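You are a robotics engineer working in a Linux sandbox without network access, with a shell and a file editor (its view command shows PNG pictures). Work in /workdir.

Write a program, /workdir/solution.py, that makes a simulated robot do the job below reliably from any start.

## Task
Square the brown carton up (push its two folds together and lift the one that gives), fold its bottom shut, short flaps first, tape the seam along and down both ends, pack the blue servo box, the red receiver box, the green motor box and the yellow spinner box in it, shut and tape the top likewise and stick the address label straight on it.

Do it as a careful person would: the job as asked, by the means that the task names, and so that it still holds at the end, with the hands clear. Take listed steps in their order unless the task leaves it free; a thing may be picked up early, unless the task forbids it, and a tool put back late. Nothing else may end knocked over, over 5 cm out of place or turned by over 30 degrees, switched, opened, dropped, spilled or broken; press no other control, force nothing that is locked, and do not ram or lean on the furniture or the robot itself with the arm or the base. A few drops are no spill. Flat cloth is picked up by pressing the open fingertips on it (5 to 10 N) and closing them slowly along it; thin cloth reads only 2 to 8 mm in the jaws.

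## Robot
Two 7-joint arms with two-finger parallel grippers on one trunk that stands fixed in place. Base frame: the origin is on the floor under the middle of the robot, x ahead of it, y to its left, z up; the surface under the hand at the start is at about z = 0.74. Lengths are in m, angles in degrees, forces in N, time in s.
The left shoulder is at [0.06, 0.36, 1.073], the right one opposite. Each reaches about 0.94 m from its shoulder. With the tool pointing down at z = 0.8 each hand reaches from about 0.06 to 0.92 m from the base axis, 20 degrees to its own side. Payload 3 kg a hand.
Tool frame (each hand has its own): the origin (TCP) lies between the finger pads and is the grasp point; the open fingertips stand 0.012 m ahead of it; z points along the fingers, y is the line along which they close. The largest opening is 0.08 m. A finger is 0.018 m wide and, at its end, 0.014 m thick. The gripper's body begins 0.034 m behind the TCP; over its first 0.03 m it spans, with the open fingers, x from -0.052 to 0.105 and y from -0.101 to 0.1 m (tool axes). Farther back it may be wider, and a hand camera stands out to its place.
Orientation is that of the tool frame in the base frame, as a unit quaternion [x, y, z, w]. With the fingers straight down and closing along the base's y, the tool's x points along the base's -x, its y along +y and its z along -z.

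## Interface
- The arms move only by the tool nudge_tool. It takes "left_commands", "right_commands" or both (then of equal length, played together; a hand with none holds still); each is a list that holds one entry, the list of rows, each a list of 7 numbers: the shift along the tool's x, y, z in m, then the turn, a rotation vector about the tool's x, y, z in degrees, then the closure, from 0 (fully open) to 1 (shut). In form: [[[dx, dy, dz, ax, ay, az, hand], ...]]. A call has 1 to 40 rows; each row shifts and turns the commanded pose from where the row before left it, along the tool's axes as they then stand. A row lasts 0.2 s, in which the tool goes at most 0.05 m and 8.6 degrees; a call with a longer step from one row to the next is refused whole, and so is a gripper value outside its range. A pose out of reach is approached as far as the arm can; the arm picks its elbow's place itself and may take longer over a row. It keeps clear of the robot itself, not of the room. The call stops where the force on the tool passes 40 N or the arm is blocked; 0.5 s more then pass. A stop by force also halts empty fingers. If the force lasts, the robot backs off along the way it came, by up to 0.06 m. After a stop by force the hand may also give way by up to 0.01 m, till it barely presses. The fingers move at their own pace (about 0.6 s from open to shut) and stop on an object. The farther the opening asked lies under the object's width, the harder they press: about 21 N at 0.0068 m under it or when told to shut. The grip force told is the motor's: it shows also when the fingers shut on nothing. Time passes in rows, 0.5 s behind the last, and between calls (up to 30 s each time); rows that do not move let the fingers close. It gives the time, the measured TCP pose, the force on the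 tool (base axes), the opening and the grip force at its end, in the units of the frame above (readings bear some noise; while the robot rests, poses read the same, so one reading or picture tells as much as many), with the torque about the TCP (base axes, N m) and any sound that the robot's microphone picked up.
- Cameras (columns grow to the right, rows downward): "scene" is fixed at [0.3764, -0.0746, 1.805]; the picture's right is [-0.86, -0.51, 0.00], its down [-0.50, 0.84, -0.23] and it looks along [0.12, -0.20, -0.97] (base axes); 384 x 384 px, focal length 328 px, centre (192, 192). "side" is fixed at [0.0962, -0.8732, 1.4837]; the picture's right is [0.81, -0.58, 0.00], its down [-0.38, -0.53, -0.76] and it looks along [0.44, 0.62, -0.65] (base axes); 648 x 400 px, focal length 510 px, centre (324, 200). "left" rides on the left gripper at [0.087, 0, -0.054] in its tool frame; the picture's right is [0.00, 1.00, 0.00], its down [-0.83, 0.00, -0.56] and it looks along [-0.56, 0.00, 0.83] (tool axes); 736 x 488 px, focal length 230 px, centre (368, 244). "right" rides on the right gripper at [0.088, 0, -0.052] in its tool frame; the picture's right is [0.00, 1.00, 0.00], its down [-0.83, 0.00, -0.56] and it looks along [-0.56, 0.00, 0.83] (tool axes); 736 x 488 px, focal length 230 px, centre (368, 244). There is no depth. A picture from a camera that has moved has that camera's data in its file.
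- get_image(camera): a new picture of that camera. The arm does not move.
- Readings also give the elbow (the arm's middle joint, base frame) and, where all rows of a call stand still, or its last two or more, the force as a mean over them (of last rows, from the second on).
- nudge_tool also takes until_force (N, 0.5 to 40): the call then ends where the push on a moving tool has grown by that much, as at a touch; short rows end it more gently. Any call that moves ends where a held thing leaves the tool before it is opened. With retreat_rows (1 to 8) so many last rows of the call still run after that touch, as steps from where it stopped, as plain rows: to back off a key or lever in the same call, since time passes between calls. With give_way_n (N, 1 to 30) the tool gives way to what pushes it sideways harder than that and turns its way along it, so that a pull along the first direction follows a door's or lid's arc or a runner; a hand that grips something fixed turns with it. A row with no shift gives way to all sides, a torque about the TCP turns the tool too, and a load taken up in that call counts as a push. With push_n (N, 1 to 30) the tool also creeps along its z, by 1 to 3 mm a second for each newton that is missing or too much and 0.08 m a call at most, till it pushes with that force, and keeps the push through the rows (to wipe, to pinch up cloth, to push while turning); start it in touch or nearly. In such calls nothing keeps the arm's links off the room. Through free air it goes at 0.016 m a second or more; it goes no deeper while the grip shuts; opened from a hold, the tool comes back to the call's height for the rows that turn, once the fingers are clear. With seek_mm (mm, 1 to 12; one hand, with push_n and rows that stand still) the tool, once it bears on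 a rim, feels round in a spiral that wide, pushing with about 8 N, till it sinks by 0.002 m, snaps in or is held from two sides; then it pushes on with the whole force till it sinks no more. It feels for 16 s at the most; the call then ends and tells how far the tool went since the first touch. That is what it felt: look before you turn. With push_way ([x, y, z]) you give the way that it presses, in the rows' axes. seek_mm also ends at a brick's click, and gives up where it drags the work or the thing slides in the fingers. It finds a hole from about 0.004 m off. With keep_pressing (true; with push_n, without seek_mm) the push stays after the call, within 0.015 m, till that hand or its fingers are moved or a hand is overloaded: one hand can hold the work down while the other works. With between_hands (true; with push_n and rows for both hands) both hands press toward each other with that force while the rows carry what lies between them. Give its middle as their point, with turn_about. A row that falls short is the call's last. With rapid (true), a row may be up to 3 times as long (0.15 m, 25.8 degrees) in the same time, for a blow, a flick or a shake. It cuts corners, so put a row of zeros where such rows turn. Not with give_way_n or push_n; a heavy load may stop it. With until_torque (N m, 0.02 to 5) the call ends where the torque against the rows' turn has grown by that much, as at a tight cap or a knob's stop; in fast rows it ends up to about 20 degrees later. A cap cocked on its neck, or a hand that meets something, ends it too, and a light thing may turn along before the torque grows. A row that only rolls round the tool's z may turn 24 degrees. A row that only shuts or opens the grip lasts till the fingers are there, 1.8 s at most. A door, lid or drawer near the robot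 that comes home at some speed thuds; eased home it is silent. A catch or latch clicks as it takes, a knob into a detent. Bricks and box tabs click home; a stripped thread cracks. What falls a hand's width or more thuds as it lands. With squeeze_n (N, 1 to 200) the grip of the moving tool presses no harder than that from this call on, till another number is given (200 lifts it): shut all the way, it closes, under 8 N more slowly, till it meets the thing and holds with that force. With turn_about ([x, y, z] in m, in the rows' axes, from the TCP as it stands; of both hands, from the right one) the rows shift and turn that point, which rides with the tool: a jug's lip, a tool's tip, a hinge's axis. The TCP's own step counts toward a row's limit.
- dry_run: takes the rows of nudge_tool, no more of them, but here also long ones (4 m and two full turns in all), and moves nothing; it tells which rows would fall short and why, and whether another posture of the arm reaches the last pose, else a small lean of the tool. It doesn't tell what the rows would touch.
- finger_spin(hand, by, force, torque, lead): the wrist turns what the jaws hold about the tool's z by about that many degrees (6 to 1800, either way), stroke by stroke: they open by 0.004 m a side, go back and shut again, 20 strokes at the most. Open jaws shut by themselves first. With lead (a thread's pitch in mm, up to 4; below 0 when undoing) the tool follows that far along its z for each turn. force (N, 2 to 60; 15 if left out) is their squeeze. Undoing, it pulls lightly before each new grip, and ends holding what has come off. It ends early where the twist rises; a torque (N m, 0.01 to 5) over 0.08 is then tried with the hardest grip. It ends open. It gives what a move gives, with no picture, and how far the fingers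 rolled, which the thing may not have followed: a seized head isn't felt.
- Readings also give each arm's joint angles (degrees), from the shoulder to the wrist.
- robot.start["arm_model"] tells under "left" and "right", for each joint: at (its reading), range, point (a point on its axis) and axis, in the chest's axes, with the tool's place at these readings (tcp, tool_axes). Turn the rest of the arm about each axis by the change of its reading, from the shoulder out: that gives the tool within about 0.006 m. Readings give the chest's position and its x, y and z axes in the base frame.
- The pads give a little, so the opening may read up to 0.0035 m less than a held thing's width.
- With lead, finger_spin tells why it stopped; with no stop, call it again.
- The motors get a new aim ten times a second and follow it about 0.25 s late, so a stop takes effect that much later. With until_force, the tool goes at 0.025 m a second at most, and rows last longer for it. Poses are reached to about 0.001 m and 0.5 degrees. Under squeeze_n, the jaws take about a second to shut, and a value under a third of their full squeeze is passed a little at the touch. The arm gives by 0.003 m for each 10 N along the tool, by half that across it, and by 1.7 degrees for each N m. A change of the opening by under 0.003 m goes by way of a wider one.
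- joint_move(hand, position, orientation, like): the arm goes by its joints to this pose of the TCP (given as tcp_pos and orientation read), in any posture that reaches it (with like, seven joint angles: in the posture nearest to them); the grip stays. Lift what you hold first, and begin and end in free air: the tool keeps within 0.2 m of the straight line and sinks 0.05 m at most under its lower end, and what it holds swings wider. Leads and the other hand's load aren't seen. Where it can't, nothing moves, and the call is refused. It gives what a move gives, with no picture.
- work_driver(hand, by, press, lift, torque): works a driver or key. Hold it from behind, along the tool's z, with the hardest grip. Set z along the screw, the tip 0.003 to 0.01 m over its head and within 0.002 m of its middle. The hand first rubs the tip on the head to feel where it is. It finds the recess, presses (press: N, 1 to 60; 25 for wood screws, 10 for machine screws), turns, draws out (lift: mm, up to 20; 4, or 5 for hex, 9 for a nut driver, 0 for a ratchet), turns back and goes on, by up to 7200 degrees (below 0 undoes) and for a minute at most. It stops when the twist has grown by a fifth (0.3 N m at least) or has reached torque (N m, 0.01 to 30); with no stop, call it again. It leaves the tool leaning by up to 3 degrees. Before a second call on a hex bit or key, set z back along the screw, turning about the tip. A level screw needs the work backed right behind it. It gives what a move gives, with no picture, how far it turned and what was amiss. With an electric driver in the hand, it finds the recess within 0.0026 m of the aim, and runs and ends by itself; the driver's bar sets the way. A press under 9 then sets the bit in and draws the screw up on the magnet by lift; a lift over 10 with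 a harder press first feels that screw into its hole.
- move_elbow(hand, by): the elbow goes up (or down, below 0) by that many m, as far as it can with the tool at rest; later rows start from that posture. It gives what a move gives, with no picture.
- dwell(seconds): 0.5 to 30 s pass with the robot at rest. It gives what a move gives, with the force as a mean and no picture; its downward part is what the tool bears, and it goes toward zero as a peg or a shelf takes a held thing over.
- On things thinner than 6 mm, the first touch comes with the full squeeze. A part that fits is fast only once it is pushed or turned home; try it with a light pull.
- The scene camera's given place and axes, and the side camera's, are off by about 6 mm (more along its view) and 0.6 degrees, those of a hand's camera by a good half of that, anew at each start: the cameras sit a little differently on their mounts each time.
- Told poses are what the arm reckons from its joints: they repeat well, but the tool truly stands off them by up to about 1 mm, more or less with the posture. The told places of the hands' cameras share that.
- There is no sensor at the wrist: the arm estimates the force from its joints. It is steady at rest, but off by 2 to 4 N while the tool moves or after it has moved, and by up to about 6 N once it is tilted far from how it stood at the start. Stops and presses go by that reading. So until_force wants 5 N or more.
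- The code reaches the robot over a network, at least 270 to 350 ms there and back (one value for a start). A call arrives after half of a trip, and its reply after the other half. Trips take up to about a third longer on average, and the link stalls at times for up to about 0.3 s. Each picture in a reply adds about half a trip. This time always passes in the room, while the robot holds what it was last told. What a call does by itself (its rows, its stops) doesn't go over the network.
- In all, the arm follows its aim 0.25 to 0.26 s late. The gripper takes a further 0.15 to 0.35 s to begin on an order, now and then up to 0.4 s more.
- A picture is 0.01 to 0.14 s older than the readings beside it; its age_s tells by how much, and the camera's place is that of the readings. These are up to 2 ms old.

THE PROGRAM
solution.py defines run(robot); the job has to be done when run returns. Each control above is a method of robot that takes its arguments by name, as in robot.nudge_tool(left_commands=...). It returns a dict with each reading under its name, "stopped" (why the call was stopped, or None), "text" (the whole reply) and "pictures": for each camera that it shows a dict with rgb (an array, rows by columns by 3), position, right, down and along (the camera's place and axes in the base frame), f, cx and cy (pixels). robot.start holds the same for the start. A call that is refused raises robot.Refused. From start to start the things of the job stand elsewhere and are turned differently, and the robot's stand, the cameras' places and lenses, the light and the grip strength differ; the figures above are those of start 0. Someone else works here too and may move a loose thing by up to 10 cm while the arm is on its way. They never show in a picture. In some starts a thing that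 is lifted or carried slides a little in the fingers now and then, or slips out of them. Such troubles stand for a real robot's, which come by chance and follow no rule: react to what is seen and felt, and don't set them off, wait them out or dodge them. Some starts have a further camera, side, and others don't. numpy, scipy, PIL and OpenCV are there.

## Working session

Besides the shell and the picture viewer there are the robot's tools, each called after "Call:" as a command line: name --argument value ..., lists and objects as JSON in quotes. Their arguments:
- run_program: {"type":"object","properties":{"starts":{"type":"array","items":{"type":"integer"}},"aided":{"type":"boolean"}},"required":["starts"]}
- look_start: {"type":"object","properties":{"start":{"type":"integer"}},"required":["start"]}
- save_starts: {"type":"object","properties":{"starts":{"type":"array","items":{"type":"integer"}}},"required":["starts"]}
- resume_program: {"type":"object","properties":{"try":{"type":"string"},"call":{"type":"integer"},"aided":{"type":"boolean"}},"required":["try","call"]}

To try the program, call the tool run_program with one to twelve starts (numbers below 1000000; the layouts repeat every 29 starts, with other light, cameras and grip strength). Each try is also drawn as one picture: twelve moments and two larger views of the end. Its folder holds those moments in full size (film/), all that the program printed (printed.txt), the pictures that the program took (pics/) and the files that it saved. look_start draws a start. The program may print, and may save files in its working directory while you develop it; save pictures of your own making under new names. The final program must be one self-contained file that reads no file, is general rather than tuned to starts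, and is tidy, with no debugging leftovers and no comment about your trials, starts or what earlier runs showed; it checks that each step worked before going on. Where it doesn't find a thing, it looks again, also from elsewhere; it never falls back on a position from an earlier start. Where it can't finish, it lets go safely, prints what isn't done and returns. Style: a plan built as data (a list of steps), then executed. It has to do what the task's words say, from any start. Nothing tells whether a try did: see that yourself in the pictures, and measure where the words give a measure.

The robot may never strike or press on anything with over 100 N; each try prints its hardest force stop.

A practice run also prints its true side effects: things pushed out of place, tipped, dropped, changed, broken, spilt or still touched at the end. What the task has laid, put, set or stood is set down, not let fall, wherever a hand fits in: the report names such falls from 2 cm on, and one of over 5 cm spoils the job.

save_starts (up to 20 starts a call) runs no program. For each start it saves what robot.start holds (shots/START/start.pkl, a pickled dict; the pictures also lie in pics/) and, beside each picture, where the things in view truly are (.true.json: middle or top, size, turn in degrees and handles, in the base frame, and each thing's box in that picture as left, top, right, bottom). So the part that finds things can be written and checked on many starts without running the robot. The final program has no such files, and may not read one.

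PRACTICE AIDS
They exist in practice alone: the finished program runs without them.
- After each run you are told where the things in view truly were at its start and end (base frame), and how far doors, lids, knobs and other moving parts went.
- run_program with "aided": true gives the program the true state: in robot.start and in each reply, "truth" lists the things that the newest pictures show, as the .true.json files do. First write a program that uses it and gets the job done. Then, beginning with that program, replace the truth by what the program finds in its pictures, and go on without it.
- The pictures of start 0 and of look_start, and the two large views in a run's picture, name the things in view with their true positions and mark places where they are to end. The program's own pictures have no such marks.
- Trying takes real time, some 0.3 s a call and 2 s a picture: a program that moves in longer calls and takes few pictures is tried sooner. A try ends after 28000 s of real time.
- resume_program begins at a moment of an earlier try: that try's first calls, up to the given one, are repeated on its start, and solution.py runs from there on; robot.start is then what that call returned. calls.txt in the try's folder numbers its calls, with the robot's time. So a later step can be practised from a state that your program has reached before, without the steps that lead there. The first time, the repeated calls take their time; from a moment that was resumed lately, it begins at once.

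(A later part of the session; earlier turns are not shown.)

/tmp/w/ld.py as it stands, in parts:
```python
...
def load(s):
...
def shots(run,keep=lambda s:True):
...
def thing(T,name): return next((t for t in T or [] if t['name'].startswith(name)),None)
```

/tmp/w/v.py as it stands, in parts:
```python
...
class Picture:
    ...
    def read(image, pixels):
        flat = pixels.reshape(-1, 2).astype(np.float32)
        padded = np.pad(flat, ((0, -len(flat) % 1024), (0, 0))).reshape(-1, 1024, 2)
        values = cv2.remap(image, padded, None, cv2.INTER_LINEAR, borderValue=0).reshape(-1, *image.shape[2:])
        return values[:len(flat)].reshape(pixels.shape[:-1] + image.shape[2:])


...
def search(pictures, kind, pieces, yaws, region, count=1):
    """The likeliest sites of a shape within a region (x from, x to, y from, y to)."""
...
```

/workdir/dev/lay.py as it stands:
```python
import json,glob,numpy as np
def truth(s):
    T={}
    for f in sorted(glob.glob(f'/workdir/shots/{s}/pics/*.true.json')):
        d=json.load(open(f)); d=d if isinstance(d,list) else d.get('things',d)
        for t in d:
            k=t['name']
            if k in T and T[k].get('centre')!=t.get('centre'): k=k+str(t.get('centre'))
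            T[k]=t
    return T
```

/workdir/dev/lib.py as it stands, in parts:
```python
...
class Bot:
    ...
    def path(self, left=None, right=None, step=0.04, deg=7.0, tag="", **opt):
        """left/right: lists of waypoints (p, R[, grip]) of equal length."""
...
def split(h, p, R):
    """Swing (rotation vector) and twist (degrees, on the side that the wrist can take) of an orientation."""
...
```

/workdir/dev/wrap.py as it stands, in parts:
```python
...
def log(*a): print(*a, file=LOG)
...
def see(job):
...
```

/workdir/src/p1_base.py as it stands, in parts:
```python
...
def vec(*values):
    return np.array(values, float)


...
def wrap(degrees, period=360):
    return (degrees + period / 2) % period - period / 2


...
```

```bash
cd /workdir; grep -vE "get_i.*[0-9]$" runs/092_start129/log.txt | cut -c1-230 | head -80
```

```text
==== 9 tape the bottom after call 164 cpu 1
[165] nudge shut_long_flaps:1749 t434 |L 623,-230,1056 F-1,-2,-1 w0.0 q10,53,54,68,-25,51,-33 |R 634,-382,1057 F2,-1,-0 w0.0 q-25,10,15,110,28,71,-116 ## add[699,-89,815 y-120 t0] blu[624,-13,754 y-3 t0] C[559,-234,866 y-175 t90] 
[166] get_i confirm_carton:1496 ## Bt=0 
   FIT card 562,-311 4.5 q0.71 d -2,0 0.3
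[168] nudge shut_long_flaps:1751 t439 |L 626,-268,934 F-1,3,7 w0.0 q19,65,47,61,-28,43,-34 |R 631,-346,934 F1,-4,10 w0.0 q-21,18,16,118,30,55,-120 ## Bb=90 Bt=1 Bw=93 Fb=90 Lb=90 Lw=87 Rb=90 
[169] nudge hold_shut:1931 t440 |L 627,-268,940 F-0,2,2 w0.0 q19,65,47,61,-27,44,-34 ## Fb=82 
[170] nudge hold_shut:1933 t443 |L 501,-312,941 F0,1,0 w24.1 q45,44,15,83,-41,31,49 ## C[546,-235,866 y-175 t90] Bt=-0 Bw=88 Fb=84 Lw=92 Rw=92 
[171] nudge hold_shut:1934 t445 |L 501,-312,934 F-1,0,7 w24.1 q45,45,15,83,-41,30,50 ## C[546,-234,866 y-175 t90] Fb=90 
[172] nudge hold_shut:1935 t446 |R 631,-344,959 F1,-2,0 w0.0 q-22,16,16,117,30,58,-118 ## C[546,-235,866 y-175 t90] Ft=2 
[173] nudge hold_shut:1937 t449 |R 602,-437,1080 F-0,-3,-0 w79.4 q-23,2,12,114,8,69,-121
   FIT card 560,-312 5.1 q0.66 d -3,-1 0.9
[175] nudge grip_gun:1849 t455 |R 450,-620,1101 F1,-2,0 w79.4 q-41,-15,7,130,2,65,-35 ## C[545,-235,866 y-175 t90] 
[176] joint grip_gun:1849 t457 |L 501,-312,934 F0,-0,8 w24.1 q45,45,15,83,-41,30,49 |R 450,-620,1100 F2,-2,1 w79.4 q0,-18,-31,130,-10,65,-26
[177] nudge grip_gun:1852 t461 |R 564,-671,937 F2,-2,-0 w55.6 q-3,20,-30,117,14,47,-63 ## Ft=1 gun[599,-636,769 y22 t0] 
[178] get_i home_in:1508 ## Rt=-0 
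   FIT gun 749,-629 22.1 q0.59 d -1,2 0.2
[179] nudge home_in:1511 t463 |R 563,-669,837 F1,-2,0 w55.6 q-5,31,-26,118,22,37,-68
   FIT gun 748,-632 21.9 q0.54 d -1,-3 -0.3
[181] nudge home_in:1511 t467 |R 562,-672,777 F1,-1,-1 w55.6 q-9,38,-22,116,26,31,-71
[182] nudge grip_gun:1855 t469 |R 562,-671,778 F2,-2,1 w22.0 q-9,38,-22,116,26,31,-71 ## gun[599,-637,769 y22 t0] 
   SLIDE red 1.4,-0.1 -0.3 q0.98
[184] nudge carry_gun:1879 t475 |R 667,-488,940 F2,-2,-2 w22.0 q-9,35,-18,92,48,86,-6 ## gun[709,-479,912 y-13 t59] 
[185] nudge carry_gun:1879 t480 |R 772,-304,1140 F2,-2,-1 w22.0 q-12,44,-2,69,84,107,78 ## gun[778,-280,1094 y124 t109] 
   SLIDE red -0.9,-0.3 18.2 q0.83
[187] nudge tape:1953 t484 |R 790,-302,1030 F2,-1,-2 w22.0 q-8,59,-8,49,73,108,87 ## gun[788,-293,979 y-178 t91] 
   SLIDE red 0.9,2.0 19.4 q0.84
[189] nudge tape:1954 t489 |R 781,-306,1048 F3,-2,-2 w22.0 q-7,55,-9,53,71,108,87 ## C[545,-236,866 y-175 t90] gun[778,-298,997 y-174 t89] 
   SLIDE red -0.4,1.0 18.8 q0.77
[191] nudge tape:1954 t494 |R 781,-304,1047 F2,-4,-3 w22.0 q-8,55,-8,54,71,108,87 <heard: rip> ## gun[778,-296,995 y-175 t90] 
   SLIDE red -1.0,0.0 17.9 q0.79
[193] nudge tape:1954 t502 |R 772,-305,1074 F7,-2,-2 w22.4 q-8,50,-8,59,71,108,86 ## gun[771,-296,1020 y-178 t91] 
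   SLIDE red -1.6,-0.2 17.7 q0.65
[195] nudge tape:1955 t510 |R 714,-308,1115 F9,-3,2 w22.0 q-5,30,-11,85,70,101,63 <heard: snap, rip> ## gun[728,-298,1063 y170 t91] 
[196] get_i tape:1955 ## gun[728,-298,1062 y170 t91] 
   SLIDE red -0.9,0.8 18.3 q0.73
[197] nudge tape:1955 t512 |R 703,-309,1116 F9,-1,5 w22.7 q-4,27,-11,89,70,100,60 ## gun[720,-299,1065 y41 t91] 
   SLIDE red -1.7,-0.5 17.6 q0.73
[199] nudge tape:1955 t515 |R 670,-312,1114 F9,-1,-0 w25.2 q-4,21,-12,98,69,99,53 <heard: rip> ## gun[695,-301,1067 y4 t89] 
[200] get_i tape:1955 ## gun[695,-301,1067 y4 t90] 
   SLIDE red -3.2,-3.2 23.3 q0.28
[201] nudge tape:1955 t518 |R 623,-316,1114 F7,-3,3 w28.7 q-4,13,-12,110,68,96,46 <heard: rip> ## gun[659,-304,1072 y3 t88] 
[202] nudge tape:1956 t521 |L 495,-232,997 F-2,-2,-5 w24.1 q38,27,18,102,-37,26,46 <heard: rip, rip> ## C[477,-250,866 y-179 t90] Bb=53 Bw=89 Fb=53 Lb=89 Lw=91 Rb=89 Rw=91 gun[643,-309,1056 y-15 t88] 
[203] nudge tape:1958 t524 |L 559,-244,942 F-0,-0,-1 w0.0 q-1,64,59,95,-36,12,-30 ## gun[643,-308,1056 y-15 t88] 
[204] nudge tape:1959 t525 |L 560,-244,932 F0,2,7 w0.0 q-0,65,58,94,-36,10,-31 ## C[477,-251,866 y-179 t90] Ft=-0 
   SLIDE red -1.7,-1.7 12.4 q0.45
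[206] nudge tape:1960 t528 |R 575,-319,1112 F6,-2,-2 w24.1 q-5,5,-13,120,66,95,42 <heard: rip> ## C[476,-251,866 y-179 t90] Bw=93 Lw=87 gun[606,-313,1059 y-9 t86] 
   SLIDE red 0.0,0.2 2.3 q0.19
[208] nudge tape:1960 t531 |R 523,-325,1108 F3,-2,-1 w22.0 q-6,-2,-14,129,63,94,38 <heard: snap> ## C[267,-233,837 y-175 t88] Bt=1 Bw=88 Ft=-1 Lw=92 lab[721,-102,777 y-120 t0] gun[550,-322,1047 y-29 t84] 
[209] get_i tape:1960 ## C[263,-230,835 y-173 t87] 
   SLIDE red -1.1,-1.4 2.5 q0.20
[210] nudge tape:1960 t535 |R 404,-334,1096 F3,-2,-2 w22.0 q-10,-23,-18,152,59,92,18 ## C[263,-229,835 y-174 t87] Bb=52 gun[448,-330,1048 y-8 t85] 
[211] get_i tape:1960 ## gun[449,-330,1047 y-8 t85] 
   SLIDE red -1.3,-3.3 6.1 q0.44
[212] nudge tape:1960 t541 |R 338,-341,1054 F2,-4,-1 w22.0 q-14,-29,-25,165,55,91,-9 ## C[262,-229,835 y-174 t87] gun[397,-335,1025 y-3 t86] 
[213] nudge tape:1960 t546 |R 300,-344,1003 F4,-2,-3 w22.0 q-14,-23,-34,170,51,91,-41 ## C[261,-229,834 y-173 t87] Lb=88 gun[365,-337,997 y-1 t88] 
[214] nudge tape:1960 t547 |R 301,-344,991 F5,-4,-2 w22.0 q-12,-19,-35,170,52,91,-44 ## gun[366,-337,985 y-1 t88] 
[215] nudge tape:1960 t549 |R 303,-343,970 F8,-6,28 w22.0 q-11,-15,-35,170,54,89,-48 ## C[260,-225,835 y-169 t85] Bb=68 Bt=-2 Bw=93 Lb=89 Lw=87 gun[368,-337,965 y-2 t89] 
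[216] nudge tape:1960 t556 |R 323,-340,1030 F4,-1,-2 w22.0 q-12,-28,-26,166,50,89,2 ## C[257,-222,833 y-168 t85] Bb=52 Bt=-1 Bw=92 Lb=88 Lt=1 Lw=88 gun[373,-334,988 y-5 t86] 
[217] get_i tape:1960 ## gun[374,-334,988 y-5 t86] 
   SLIDE red -2.7,-3.2 9.9 q0.47
[218] nudge tape:1960 t559 |R 334,-340,1138 F1,-2,-3 w22.0 q-14,-40,-22,159,51,97,27 ## C[257,-222,833 y-167 t84] Ft=1 gun[378,-335,1090 y-8 t85] 
[219] nudge tape:1961 t562 |L 548,-95,1082 F1,-0,-1 w0.0 q-37,53,84,119,-32,21,-32 ## C[256,-221,832 y-167 t84] gun[378,-335,1089 y-7 t85] 
[220] nudge carry_gun:1879 t569 |R 565,-670,806 F0,-3,-2 w22.0 q-7,35,-24,116,25,34,-70 ## C[255,-221,832 y-166 t84] gun[615,-631,789 y22 t8] 
[221] nudge lay_gun:1887 t571 |R 565,-671,778 F0,-3,4 w22.0 q-7,39,-23,115,28,32,-72 ## gun[617,-631,769 y22 t0] 
[222] nudge leave_gun:1866 t573 |R 565,-670,776 F1,-2,2 w56.0 q-7,39,-23,115,28,32,-72
[223] nudge leave_gun:1868 t576 |R 565,-671,926 F1,-2,-1 w56.0 q-1,21,-32,117,15,46,-64 ## C[255,-221,831 y-166 t84] 
[224] nudge see_carton:1485 t581 |L 519,-200,1053 F-2,1,-1 w79.8 q7,40,57,86,-34,61,-0 |R 610,-422,1053 F2,-1,0 w80.1 q5,6,-14,114,12,68,-127 ## C[254,-220,831 y-165 t83] Bb=51 
[227] nudge see_carton:1485 t587 |L 572,-158,1130 F0,1,-1 w79.8 q13,47,59,59,-37,90,-42 |R 535,-444,1130 F1,-1,-0 w80.1 q6,-14,-16,125,-1,69,-86 ## C[253,-219,830 y-165 t83] 
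   SEE 564,-311 y4.2 a90,90,90,90 sk-2 q0.12 err 297.4,-16.9 y-10.8 true 90,1,51,53 BAD
   TROUBLE Trouble("the carton isn't found")
   peak 30 
==== 99 find the things again after call 229 cpu 10
[230] nudge let_go:2048 t592 |L 572,-158,1130 F-0,2,-2 w79.8 q13,47,59,59,-37,90,-42 |R 535,-444,1129 F1,-2,0 w80.1 q6,-14,-16,125,-1,69,-86
[231] nudge draw_off:2041 t593 |L 573,-157,1169 F0,2,-1 w79.8 q18,47,57,50,-37,96,-44
[232] nudge draw_off:2041 t595 |R 534,-445,1168 F1,-1,-2 w80.1 q6,-15,-15,120,-1,74,-86 ## C[253,-219,830 y-164 t83] 
[233] nudge draw_off:2042 t600 |L 350,350,1100 F0,0,0 w79.8 q-36,-58,30,156,26,80,-24 ## C[251,-217,829 y-163 t82] 
[234] joint draw_off:2042 t602 |L 350,350,1100 F1,1,-1 w79.8 q1,-50,1,157,1,73,1 |R 534,-445,1169 F2,-1,0 w80.1 q6,-15,-15,120,-1,74,-86 ## C[250,-217,828 y-163 t82] 
[235] nudge draw_off:2042 t606 |R 450,-620,1099 F2,-2,-0 w80.1 q-13,-16,-20,131,-6,64,-29 ## C[249,-216,828 y-162 t82] Bt=-0 
[236] joint draw_off:2042 t607 |L 350,350,1100 F0,1,-0 w79.8 q0,-50,1,157,1,73,1 |R 449,-620,1100 F1,-2,-0 w80.1 q-33,-15,-1,131,-0,64,-34 ## C[248,-215,827 y-161 t82] 
[237] nudge see_carton:1485 t612 |L 519,-201,1054 F1,-1,-1 w79.8 q31,28,24,87,-9,56,-13 |R 608,-422,1053 F0,-2,1 w80.1 q-15,5,5,114,10,67,-126 ## C[247,-214,826 y-160 t81] 
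```

View /workdir/runs/092_start129/film.png

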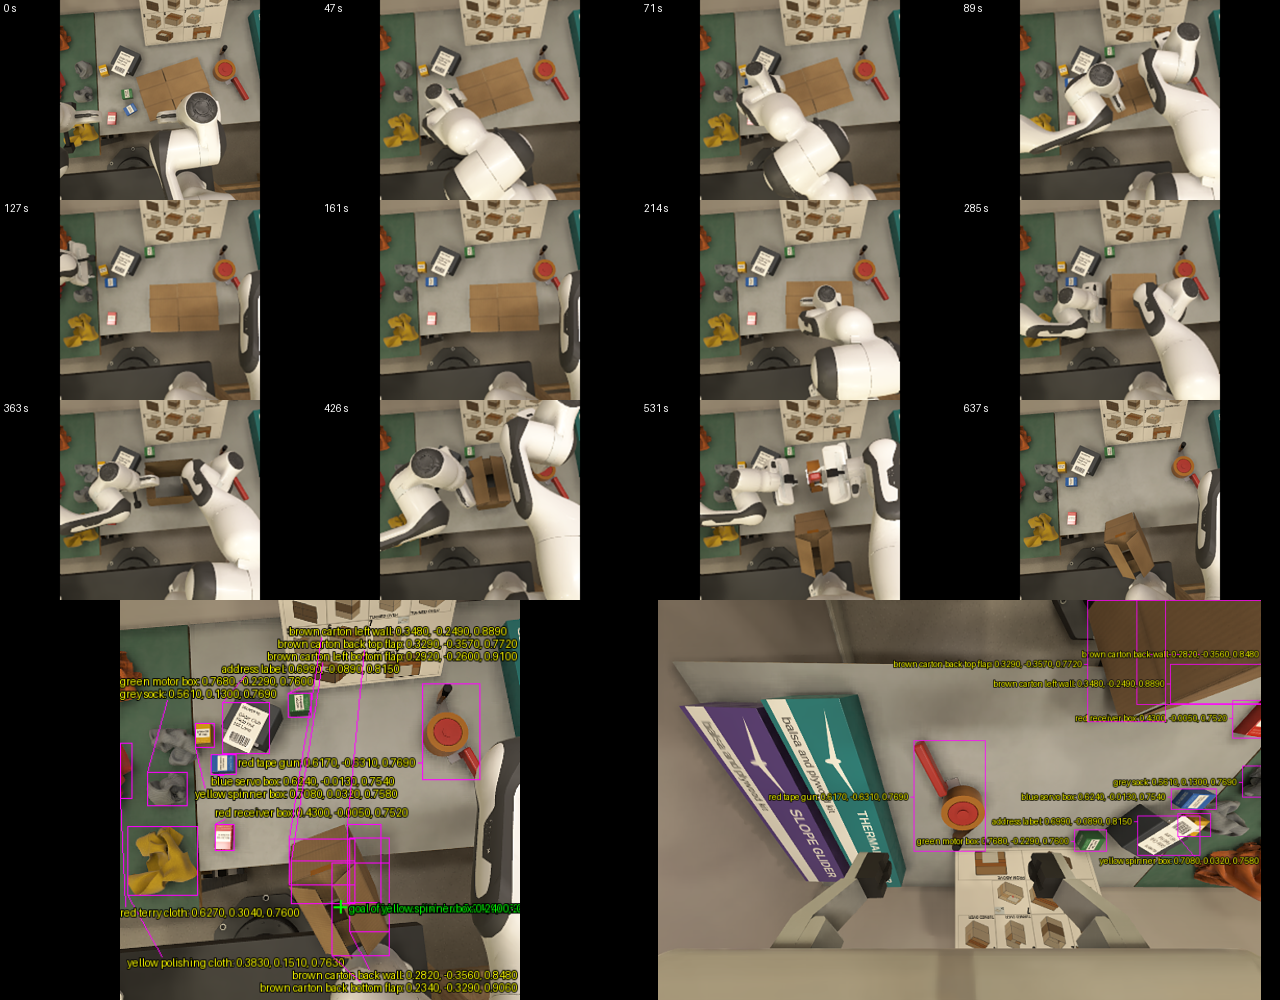

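```bash
cd /tmp/w; cat m2.py; python3 m2.py 3 0.7 092:129:188 092:129:190 092:129:192 092:129:194 092:129:196 092:129:198 092:129:200 092:129:205 092:129:207
```

```text
import sys,pickle,glob,cv2,numpy as np
# m2.py cols scale run:start:n[:x0,y0,x1,y1] ...
cols=int(sys.argv[1]); sc=float(sys.argv[2]); ims=[]; C={}
for a in sys.argv[3:]:
    r,s,n,*crop=a.split(':'); d=glob.glob(f'/workdir/runs/{r}_start{s}')+glob.glob(f'/workdir/runs/{r}_start{s}_*'); d=d[0]
    if d not in C: C[d]=pickle.load(open(d+'/shots.pkl','rb'))
    x=next(x for x in C[d]['shots'] if x['n']==int(n)); raw=x['shot']['rgb']; raw=np.fromfile(d+'/shots.bin',np.uint8,raw[1],offset=raw[0]) if isinstance(raw,tuple) else raw; im=cv2.imdecode(raw,cv2.IMREAD_COLOR)[...,::-1].copy()
    if crop: x0,y0,x1,y1=map(int,crop[0].split(',')); im=im[y0:y1,x0:x1]
    im=cv2.resize(im,None,fx=sc,fy=sc,interpolation=cv2.INTER_AREA if sc<1 else cv2.INTER_CUBIC)
    cv2.putText(im,f'{s}:{n}',(5,18),0,0.6,(255,0,255),2); ims.append(im)
while len(ims)%cols: ims.append(ims[0]*0)
cv2.imwrite('/tmp/w/o.png',np.vstack([np.hstack(ims[i:i+cols]) for i in range(0,len(ims),cols)]))
```

View /tmp/w/o.png

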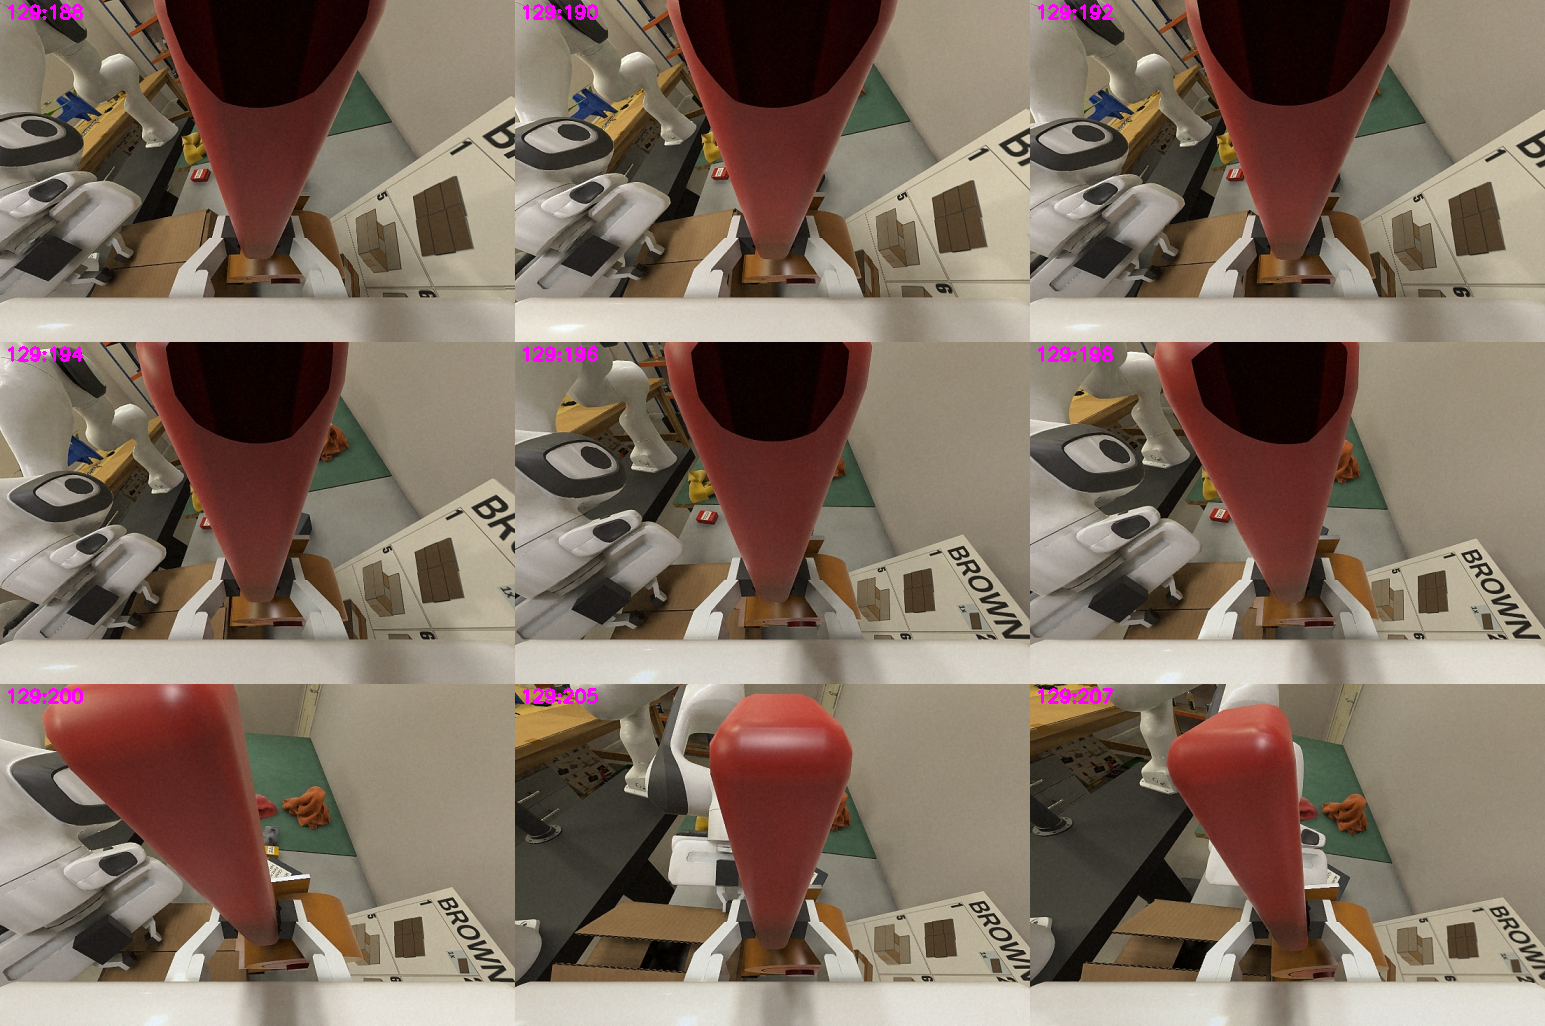

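```bash
cd /tmp/w; cat > g5.py <<'E'
from ld import *
import glob
for r in sys.argv[1:]:
  for d in sorted(glob.glob(f'/workdir/runs/{r}_start*')):
    try: D=pickle.load(open(d+'/shots.pkl','rb'))
    except Exception: continue
    seq=[]; out=[]
    for s in D['shots']+[None]:
        ok=s and s['hand']=='right' and s['who'].startswith('tape:') and 0.015<s['reading']['right_width']<0.04
        if ok:
            g=thing(s['truth'],'red tape gun')
            if g:
                R=Rotation.from_quat(s['reading']['right_orientation']).as_matrix(); p=vec(*s['reading']['right_tcp_pos'])
                seq.append((s['n'],R.T@(vec(*g['centre'])-p)*1000))
        elif seq and (not s or not s['who'].startswith('tape:')):
            c0=seq[0][1]
            print(os.path.basename(d),seq[0][0],np.round(c0),' '.join(f"{c[0]-c0[0]:.0f},{c[2]-c0[2]:.0f}" for n,c in seq[1:])); seq=[]
E
python3 g5.py 086 088 089 091 092
```

```text
086_start61 177 [-46.  18.   8.] 0,-0 -1,0 1,1 0,0 1,0 -0,0 1,0 0,-0 -1,0 0,0 0,0 -0,1 0,1 -1,0
086_start61 420 [-46.  18.   8.] -0,-0 -0,0 0,-0 -1,1 -1,1 -1,0 -1,-0 -1,1 -1,1 -0,0 -1,0 -1,-0 -1,-0 -1,-0
086_start62 149 [-44.  17.   8.] -3,-1 -3,-2 -2,-1 -3,-2 -2,-1 -3,-2 -3,-1 -2,-1 -2,-1 -1,-0 -3,-1 -3,-0 -2,-0 -2,-0
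086_start62 390 [-45.  18.   8.] -2,-1 -2,-1 -1,-1 -2,-1 -2,-2 -3,-2 -3,-1 -2,-1 -3,-1 -2,-1 -2,-1 -2,-0 -2,-1 -1,-1
086_start66 149 [-46.  17.   8.] 0,0 -0,0 1,-0 0,0 0,0 -0,-0 -0,0 1,0 1,-0 1,0 -1,-0 -0,0 -1,0 -1,-0
086_start66 348 [-47.  17.   8.] 1,0 -0,1 1,-0 -1,0 -0,0 -1,0 -0,-1 -1,-0 -1,-0 0,-0 -1,-1 -1,-1 -0,0 -1,-0
086_start70 229 [-44.  16.   8.] -2,-2 -3,-1 -2,-1 -2,-1 -2,-1 -2,-1 -1,-1 -2,-1 -2,-1 -1,-0 -2,-1 -2,-1 -1,-0 -2,-0
086_start70 428 [-44.  16.   9.] -3,-1 -1,-1 -2,-1 -2,-1 -2,-1 -2,-1 -3,-2 -2,-1 -3,-1 -2,-0 -2,-0 -1,-1 -2,-1 -2,-0
086_start73 157 [-45.  17.   8.] 1,-0 1,-0 1,-0 1,-0 1,0 1,0 1,0 1,0 1,-0 0,0 -0,0 -0,-0 0,0 -0,1
086_start73 356 [-45.  17.   8.] 1,0 1,-1 1,0 0,-1 -0,-0 0,-1 1,0 0,0 -0,-0 -1,1 -1,0 -0,0 -0,-0 0,1
086_start75 225 [-49.  18.   8.] 1,1 -0,1 1,1 1,1 0,1 -1,0 0,1 0,1 1,0 1,1 0,0 0,-0 -0,0 0,0
086_start75 424 [-48.  18.   8.] 1,0 -0,0 1,0 -0,1 1,1 0,1 1,1 1,1 -0,0 0,0 0,0 1,1 1,-0 0,1
086_start77 136 [-47.  17.   8.] 1,0 1,0 0,0 -0,0 1,-0 1,-0 1,0 0,-0 1,0 1,-0 -0,-0 0,-1 1,0 0,0
086_start77 336 [-47.  17.   9.] -0,-1 -1,0 -1,-1 -1,-0 -1,-0 -2,-1 -1,0 -1,-0 -1,-0 -1,-1 -1,-1 -1,-0 -1,-0 -1,-0
086_start80 166 [-48.  17.   8.] 1,0 -1,0 -1,-0 -1,-0 -1,0 -1,1 -1,-0 -1,-0 -0,-0 -1,1 -2,0 -2,0 -2,1 -2,0
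086_start80 377 [-47.  18.   8.] -0,-0 -0,1 -0,-0 -2,1 -2,1 -2,-0 -3,-0 -2,0 -2,0 -2,-0 -2,1 -2,0
086_start83 136 [-46.  17.   8.] -0,1 -0,1 -1,1 -2,1 -2,1 -2,1 -2,1 -1,2 -2,1 -1,1 -2,1 -3,1 -3,2 -3,1
086_start83 336 [-46.  18.   8.] 
086_start83 379 [-46.  18.   8.] 1,3 0,2 0,3 -1,3 -1,3 -1,3 -1,3 -1,3 -2,3 -2,3 -1,3 -1,3 -2,4 -1,3
086_start85 149 [-46.  17.   8.] 1,-0 -1,-0 -0,-1 0,-0 0,-0 0,-0 0,0 0,0 -0,0 0,-0 -0,1 -0,0 -0,-0 0,1
086_start85 359 [-43.  16.   8.] -1,-1 -1,-1 -0,-0 -1,-1 -1,-1 -0,0 -1,0 -1,-0 -0,-0 -1,-0 -0,-0 -1,-0 -1,0 -1,-0
088_start104 228 [-46.  17.   8.] 1,-0 -1,1 0,0 -0,-0 0,-0 -1,-1 0,0 -0,0 0,0 -0,0 -1,0 -0,-0 -1,-0 -1,0
088_start104 427 [-46.  17.   9.] -1,-0 -0,1 -0,-1 -1,-0 -2,0 -1,0 -1,-0 -1,-0 -2,-1 -1,-0 -2,0 -2,-0 -1,0 -1,0
088_start87 147 [-47.  18.   8.] 1,1 1,1 2,1 2,1 1,0 2,1 1,1 1,1 2,1 1,0 1,1 1,0 0,0 0,1
088_start87 347 [-47.  18.   8.] 1,1 1,1 1,0 1,1 0,1 1,1 1,1 1,1 0,1 1,0 0,1 1,0 -0,-0 1,1
088_start88 134 [-45.  17.   8.] 0,1 -0,-0 1,-0 1,0 1,-0 1,-0 1,-0 1,-0 1,1 0,-0 -1,1 -1,0 -1,1 -1,-0
088_start88 333 [-45.  16.   8.] 2,0 2,1 1,1 1,-0 1,1 0,-0 1,1 1,0 0,0 -1,-1 -1,0 -2,1 -1,0 -0,0
088_start89 136 [-46.  17.   8.] 0,0 0,0 -0,0 0,0 0,-0 0,-0 0,-0 0,0 1,-0 0,-0 -1,0 -1,0 -0,-0 -1,-1
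088_start89 435 [-46.  17.   8.] 0,2 1,2 1,2 1,1 1,2 -0,2 0,2 0,2 -0,2 0,2 1,2 0,2 -0,2 -0,2
088_start92 134 [-45.  17.   8.] -0,-0 -1,-1 -1,0 -1,0 -2,-1 -2,-1 -2,-1 -1,-0 -2,-0 -1,-0 -1,-0 -1,0 -2,-0 -1,0
088_start92 334 [-46.  18.   8.] -1,-0 -1,-0 -1,-0 -1,0 -2,0 -2,-0 -2,0 -2,0 -2,-0 -2,-0 -2,0 -2,-0 -2,0 -2,0
088_start93 110 [-47.  18.   9.] -0,-1 -1,0 -1,0 -1,0 -1,-1 -0,0 -0,-0 -1,0 -1,-0 -0,0 -1,0 -2,0 -1,-0 -2,0
088_start93 352 [-47.  18.   8.] -1,0 -1,0 -1,1 -2,0 -3,0 -2,1 -3,0 -2,-0 -3,-0 -1,-0 -2,-0 -2,0 -2,-0 -2,0
088_start94 134 [-45.  16.   8.] 0,-0 -1,-0 -0,-0 -0,-1 -0,0 -1,-1 -1,0 -0,-1 0,-1 -0,-0 -1,-1 -1,-0 -1,-0 -0,-0
088_start94 379 [-45.  17.   8.] -1,-0 -1,-0 1,-0 -1,-1 -1,-1 -1,-0 -1,0 -0,-1 -1,-0 -0,-0 -1,-0 -1,0 -1,-0 -1,0
088_start96 110 [-46.  17.   7.] -1,0 -1,0 -0,0 -0,0 -0,1 0,0 0,-0 -0,0 -1,-0 -1,-0 -0,0 -1,-0 -1,-0 -1,0
088_start96 310 [-46.  17.   8.] -0,-1 -1,-0 -0,0 -1,0 -1,0 -1,-0 -1,0 -1,-0 -1,0 -1,0 -1,-0 -1,-0 -2,-0 -1,-0
088_start97 110 [-45.  18.   8.] 0,1 -1,0 -0,0 0,0 -0,-0 0,0 0,0 0,1 -0,0 0,0 -1,0 -0,0 -1,-1 -1,-0
088_start97 309 [-46.  18.   9.] 0,0 0,0 0,0 -0,1 0,1 0,1 -0,0 1,-0 -0,0 -1,-0 0,-0 -0,-0 -0,-1 1,0
088_start98 149 [-45.  18.   8.] 2,8 2,9 1,9 2,9 1,9 2,9 2,9 2,9 2,9 2,9 1,11 1,11 1,11 0,11
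088_start98 242 [-46.  18.   9.] 5,11 4,11 3,11 2,10 2,10 2,11 2,11 2,11 2,10 2,9 2,10 2,9 1,10 1,9
088_start98 335 [-46.  18.   8.] 1,3 -0,4 0,3 -1,3 -1,2 -1,3 -0,3 -0,3 -1,3 -1,2 -1,2 -1,2 -1,3 -1,3
088_start98 578 [-45.  18.   9.] 0,3 1,3 -0,2 -2,3 -1,3 -2,3 -2,2 -1,2 -1,3 -1,2 -1,2 -2,3 -1,2 -2,3
089_start100 134 [-45.  18.   8.] -1,0 -0,-0 -1,-1 -1,-1 -0,-0 -1,0 -1,-0 -0,-0 -2,-0 -1,0 -1,-0 -0,-0 -1,0 -1,0
089_start100 336 [-46.  19.   8.] -0,-0 -2,1 -0,-0 -2,0 -2,-0 -2,0 -1,-0 -1,-0 -2,-0 -0,-1 -1,-0 -0,0 -1,0 -1,0
089_start101 183 [-46.  17.   8.] 2,5 1,7 1,6 0,5 -1,5 0,5 -0,6 -1,6 0,6 -0,5 -2,6 -2,6 -2,6 -2,6
089_start101 384 [-48.  17.   8.] 2,10 3,10 2,9 0,8 -0,8 1,8 2,12 2,12 2,12 2,12
089_start103 136 [-43.  17.   8.] 0,3 0,4 0,3 1,3 1,2 1,3 1,3 1,3 0,3 0,2 -0,3 -0,3 0,3 0,3
089_start103 439 [-44.  16.   8.] 0,2 1,3 2,2 0,3 -0,2 -0,3 -0,2 0,2 -0,2 -0,2 -0,2 -0,3 0,2 -1,2
089_start105 168 [-44.  14.   8.] 1,-0 0,-1 0,-1 -1,-1 -0,-1 -0,-1 -0,-1 -1,-1 -0,-0 -0,-1 -2,-0 -2,0 -2,1 -2,0
089_start105 399 [-43.  15.   9.] -1,-2 -0,-1 -0,-1 -2,-1 -1,-1 -2,-1 -1,-1 -2,-1 -2,-1 -3,-0 -2,1 -3,1 -3,0 -3,0
089_start107 114 [-47.  17.   8.] 2,7 1,7 0,6 -1,6 0,7 -0,7 -0,7 0,7 -1,7 0,8 -1,7 -2,7 -2,7 -2,7
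089_start107 315 [-46.  17.   8.] 0,6 1,6 0,5 -2,6 -2,6 -2,6 -1,6 -1,5 -1,6 -2,5 -1,6 -3,5 -3,5 -2,5
089_start108 110 [-48.  19.   8.] 1,1 -0,1 0,1 0,0 0,1 0,0 0,1 1,1 0,-0 1,0 1,-0 1,0 1,-0 1,1
089_start110 188 [-47.  18.   8.] 0,4 -0,4 -1,4 -2,4 -2,4 -2,4 -2,4 -1,3 -1,4 -0,4 -2,4 -3,4 -2,4 -2,5
089_start110 400 [-46.  18.   9.] -0,4 -1,4 0,4 -1,4 -2,4 -2,4 -2,4 -1,4 -2,4 -1,4 -1,4 -1,4 -1,4 -1,4
089_start111 191 [-46.  17.   9.] -0,-0 -0,0 -1,-0 0,-0 -1,1 -1,-0 -0,-1 -0,-1 -1,-0 0,0 -2,-1 -2,-0 -2,0 -2,-0
089_start111 429 [-46.  18.   8.] 1,-0 0,-0 1,-0 -2,-0 -2,-1 -1,0 -1,0 -0,0 -1,-0 -1,-0 -2,-0 -1,-0 -1,0 -2,-0
089_start113 123 [-44.  18.   9.] 0,-0 1,1 0,0 -0,-0 0,-0 1,-0 1,0 -0,0 -0,-0 0,-0 -1,0 -1,-0 0,-0 -1,-1
089_start115 121 [-47.  18.   8.] -2,-0 -1,-0 -1,-0 -1,-1 -1,-0 -1,0 -0,0 -1,-1 -0,-1 -0,0 -1,-0 -1,0 -1,0 -1,-0
089_start115 349 [-47.  18.   8.] -1,-0 -1,0 -1,-0 -1,0 -2,-0 -2,-0 -2,-0 -1,-1 -1,0 -1,0 -1,0 -1,-0 -1,-0 -2,0
091_start119 149 [-42.  17.   8.] -1,-1
091_start129 183 [-49.  18.   8.] 3,14 3,14 2,14 1,14 1,14 1,14 1,14 2,14 1,14 2,14 -0,14
091_start129 272 [-48.  18.   8.] 5,14 3,15 2,14 1,15 1,14 1,14 1,14 1,14 1,14 2,14 0,21
091_start130 136 [-47.  17.   9.] 
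091_start130 196 [-47.  17.   8.] 0,0 0,0 -0,-0 -0,0 -1,-1 -1,-0 -1,-1 -0,-0 -1,-1 -1,-0 -1,-0
091_start130 394 [-48.  18.   8.] -0,0 -0,0 -0,-0 -0,-0 -0,0 -2,-0 -1,0 -1,-0 -2,1 -1,-0 -1,1
091_start131 157 [-46.  17.   8.] -1,1 -1,1 -1,0 -1,-0 -1,0 -1,0 -0,1 -0,0 -1,-0 -0,-0 -2,0
091_start131 366 [-46.  16.   9.] -1,-0 -1,-0 -1,-0 -2,-0 -2,-0 -2,-0 -2,-1 -1,0 -2,-0 -1,0 -1,-1
091_start132 215 [-47.  17.   8.] 0,-0 -0,-1 -0,-1 0,-1 -0,-1 -0,-0 -0,0 0,0 -0,-1 -0,0 -1,0
091_start132 415 [-48.  17.   8.] 0,-1 -1,-0 -1,-1 -1,-1 -1,-0 -1,-1 -1,-1 -1,0 -1,-1 -1,0 -1,0
091_start137 183 [-44.  17.   9.] -1,-2 -2,-2 -2,-2 -1,-2 -1,-2 -2,-2 -1,-2 -2,-2 -1,-1 -1,-1 -1,-1
091_start137 381 [-44.  16.   8.] -2,-1 -2,-1 -2,-1 -3,-1 -3,-1 -3,-1 -3,-1 -2,-1 -3,-2 -3,-1 -3,-1
091_start138 136 [-43.  17.   8.] 1,6 -0,7 1,6 1,6 1,6 1,6 1,6 1,6 1,5 1,7 0,6
091_start138 379 [-43.  17.   9.] -1,-0 -1,-0 -1,0 -2,-0 -2,-0 -2,0 -3,-0 -2,-0 -3,-0 -2,1 -3,0
091_start139 149 [-46.  18.   8.] 3,10 3,11 2,10 3,10 2,10 2,10 2,10 2,10 2,10 2,10 1,10
091_start139 358 [-46.  18.   8.] 1,7 1,7 1,6 -1,6 -0,6 -0,6 -0,7 -0,6 -0,7 0,6 -1,7
091_start142 188 [-46.  18.   8.] 1,1 1,2 1,1 1,1 1,1 1,1 1,1 1,1 1,1 1,1 0,1
091_start142 435 [-47.  18.   8.] 2,2 0,1 2,2 0,1 1,1 1,1 1,1 0,1 1,0 0,0 0,1
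091_start143 149 [-46.  17.   8.] 0,0 0,0 -0,1 -0,-0 -0,0 -0,-0 0,0 -0,-0 -0,-0 1,0 -1,1
091_start143 383 [-47.  17.   8.] 0,-0 0,0 -0,-1 -2,0 -2,-0 -2,-0 -2,-0 -1,-0 -2,-0 -1,0 -2,-0
092_start129 183 [-47.  18.   9.] 3,15 4,15 4,15 3,15 1,16 0,17 2,16 3,14 -6,15 -6,13 -14,12 -14,11 -13,13
```

```bash
cd /tmp/w; cat > g6.py <<'E'
from ld import *
import glob,re
rows=[]
for r in sys.argv[1:]:
  for d in sorted(glob.glob(f'/workdir/runs/{r}_start*')):
    L=open(d+'/log.txt').read().split('\n'); C=None; see=None; step=None
    for i,l in enumerate(L):
        if l.startswith('===='): step=l.split()[1]
        m=re.search(r'C\[(-?\d+),(-?\d+),(\d+) y(-?\d+)',l)
        if m: C=np.array(list(map(float,m.groups())))
        m=re.search(r'SEE (\d+),(-?\d+) y(\S+) .* err (\S+?),(\S+) y(\S+)',l)
        if m: see=np.array(list(map(float,m.groups()))); C0=C.copy()
        if 'FIT card' in l and any('hold_shut' in x for x in L[i-3:i]):
            w=l.split(); fx,fy=map(float,w[2].split(',')); dx,dy=map(float,w[6].split(','))
            true=see[:2]-see[3:5]+(C-C0)[:2]+ 76.7*np.radians(C[3]-C0[3])*np.array([1,0])*(1 if abs(wrap(C[3]))>90 else -1)
            rows.append((int(step),fx-dx-true[0],fx-true[0],fy-dy-true[1],fy-true[1],float(w[3])-float(w[7])-(see[2]-see[5]+C[3]-C0[3]),float(w[3])-(see[2]-see[5]+C[3]-C0[3]),see[3]))
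R=np.array(rows)
for st in (9,20):
    A=R[R[:,0]==st][:,1:]; A=A[np.abs(A).max(axis=1)<20]
    print(st,len(A),'belief x, fit x, belief y, fit y, belief yaw, fit yaw, see err x'); print(' mean',A.mean(0)); print(' sd  ',A.std(0)); print(' min ',A.min(0)); print(' max ',A.max(0))
E
python3 g6.py 086 088 089 091
```

```text
9 43 belief x, fit x, belief y, fit y, belief yaw, fit yaw, see err x
 mean [10.303  8.257  1.165  1.398 -0.967 -0.133 -0.267]
 sd   [5.411 4.84  1.777 1.126 0.994 0.428 0.868]
 min  [-1.  -2.  -2.  -1.4 -4.7 -1.3 -2.5]
 max  [15.784 12.8    7.     3.4    0.3    0.7    1.6  ]
20 37 belief x, fit x, belief y, fit y, belief yaw, fit yaw, see err x
 mean [-0.388 -0.875 -0.319  1.032 -0.322 -0.032 -0.586]
 sd   [1.089 1.211 1.484 1.153 0.433 0.477 0.809]
 min  [-3.5 -3.5 -2.8 -2.  -1.2 -0.9 -2.5]
 max  [1.5 1.5 3.1 3.2 0.7 1.  1.3]
```

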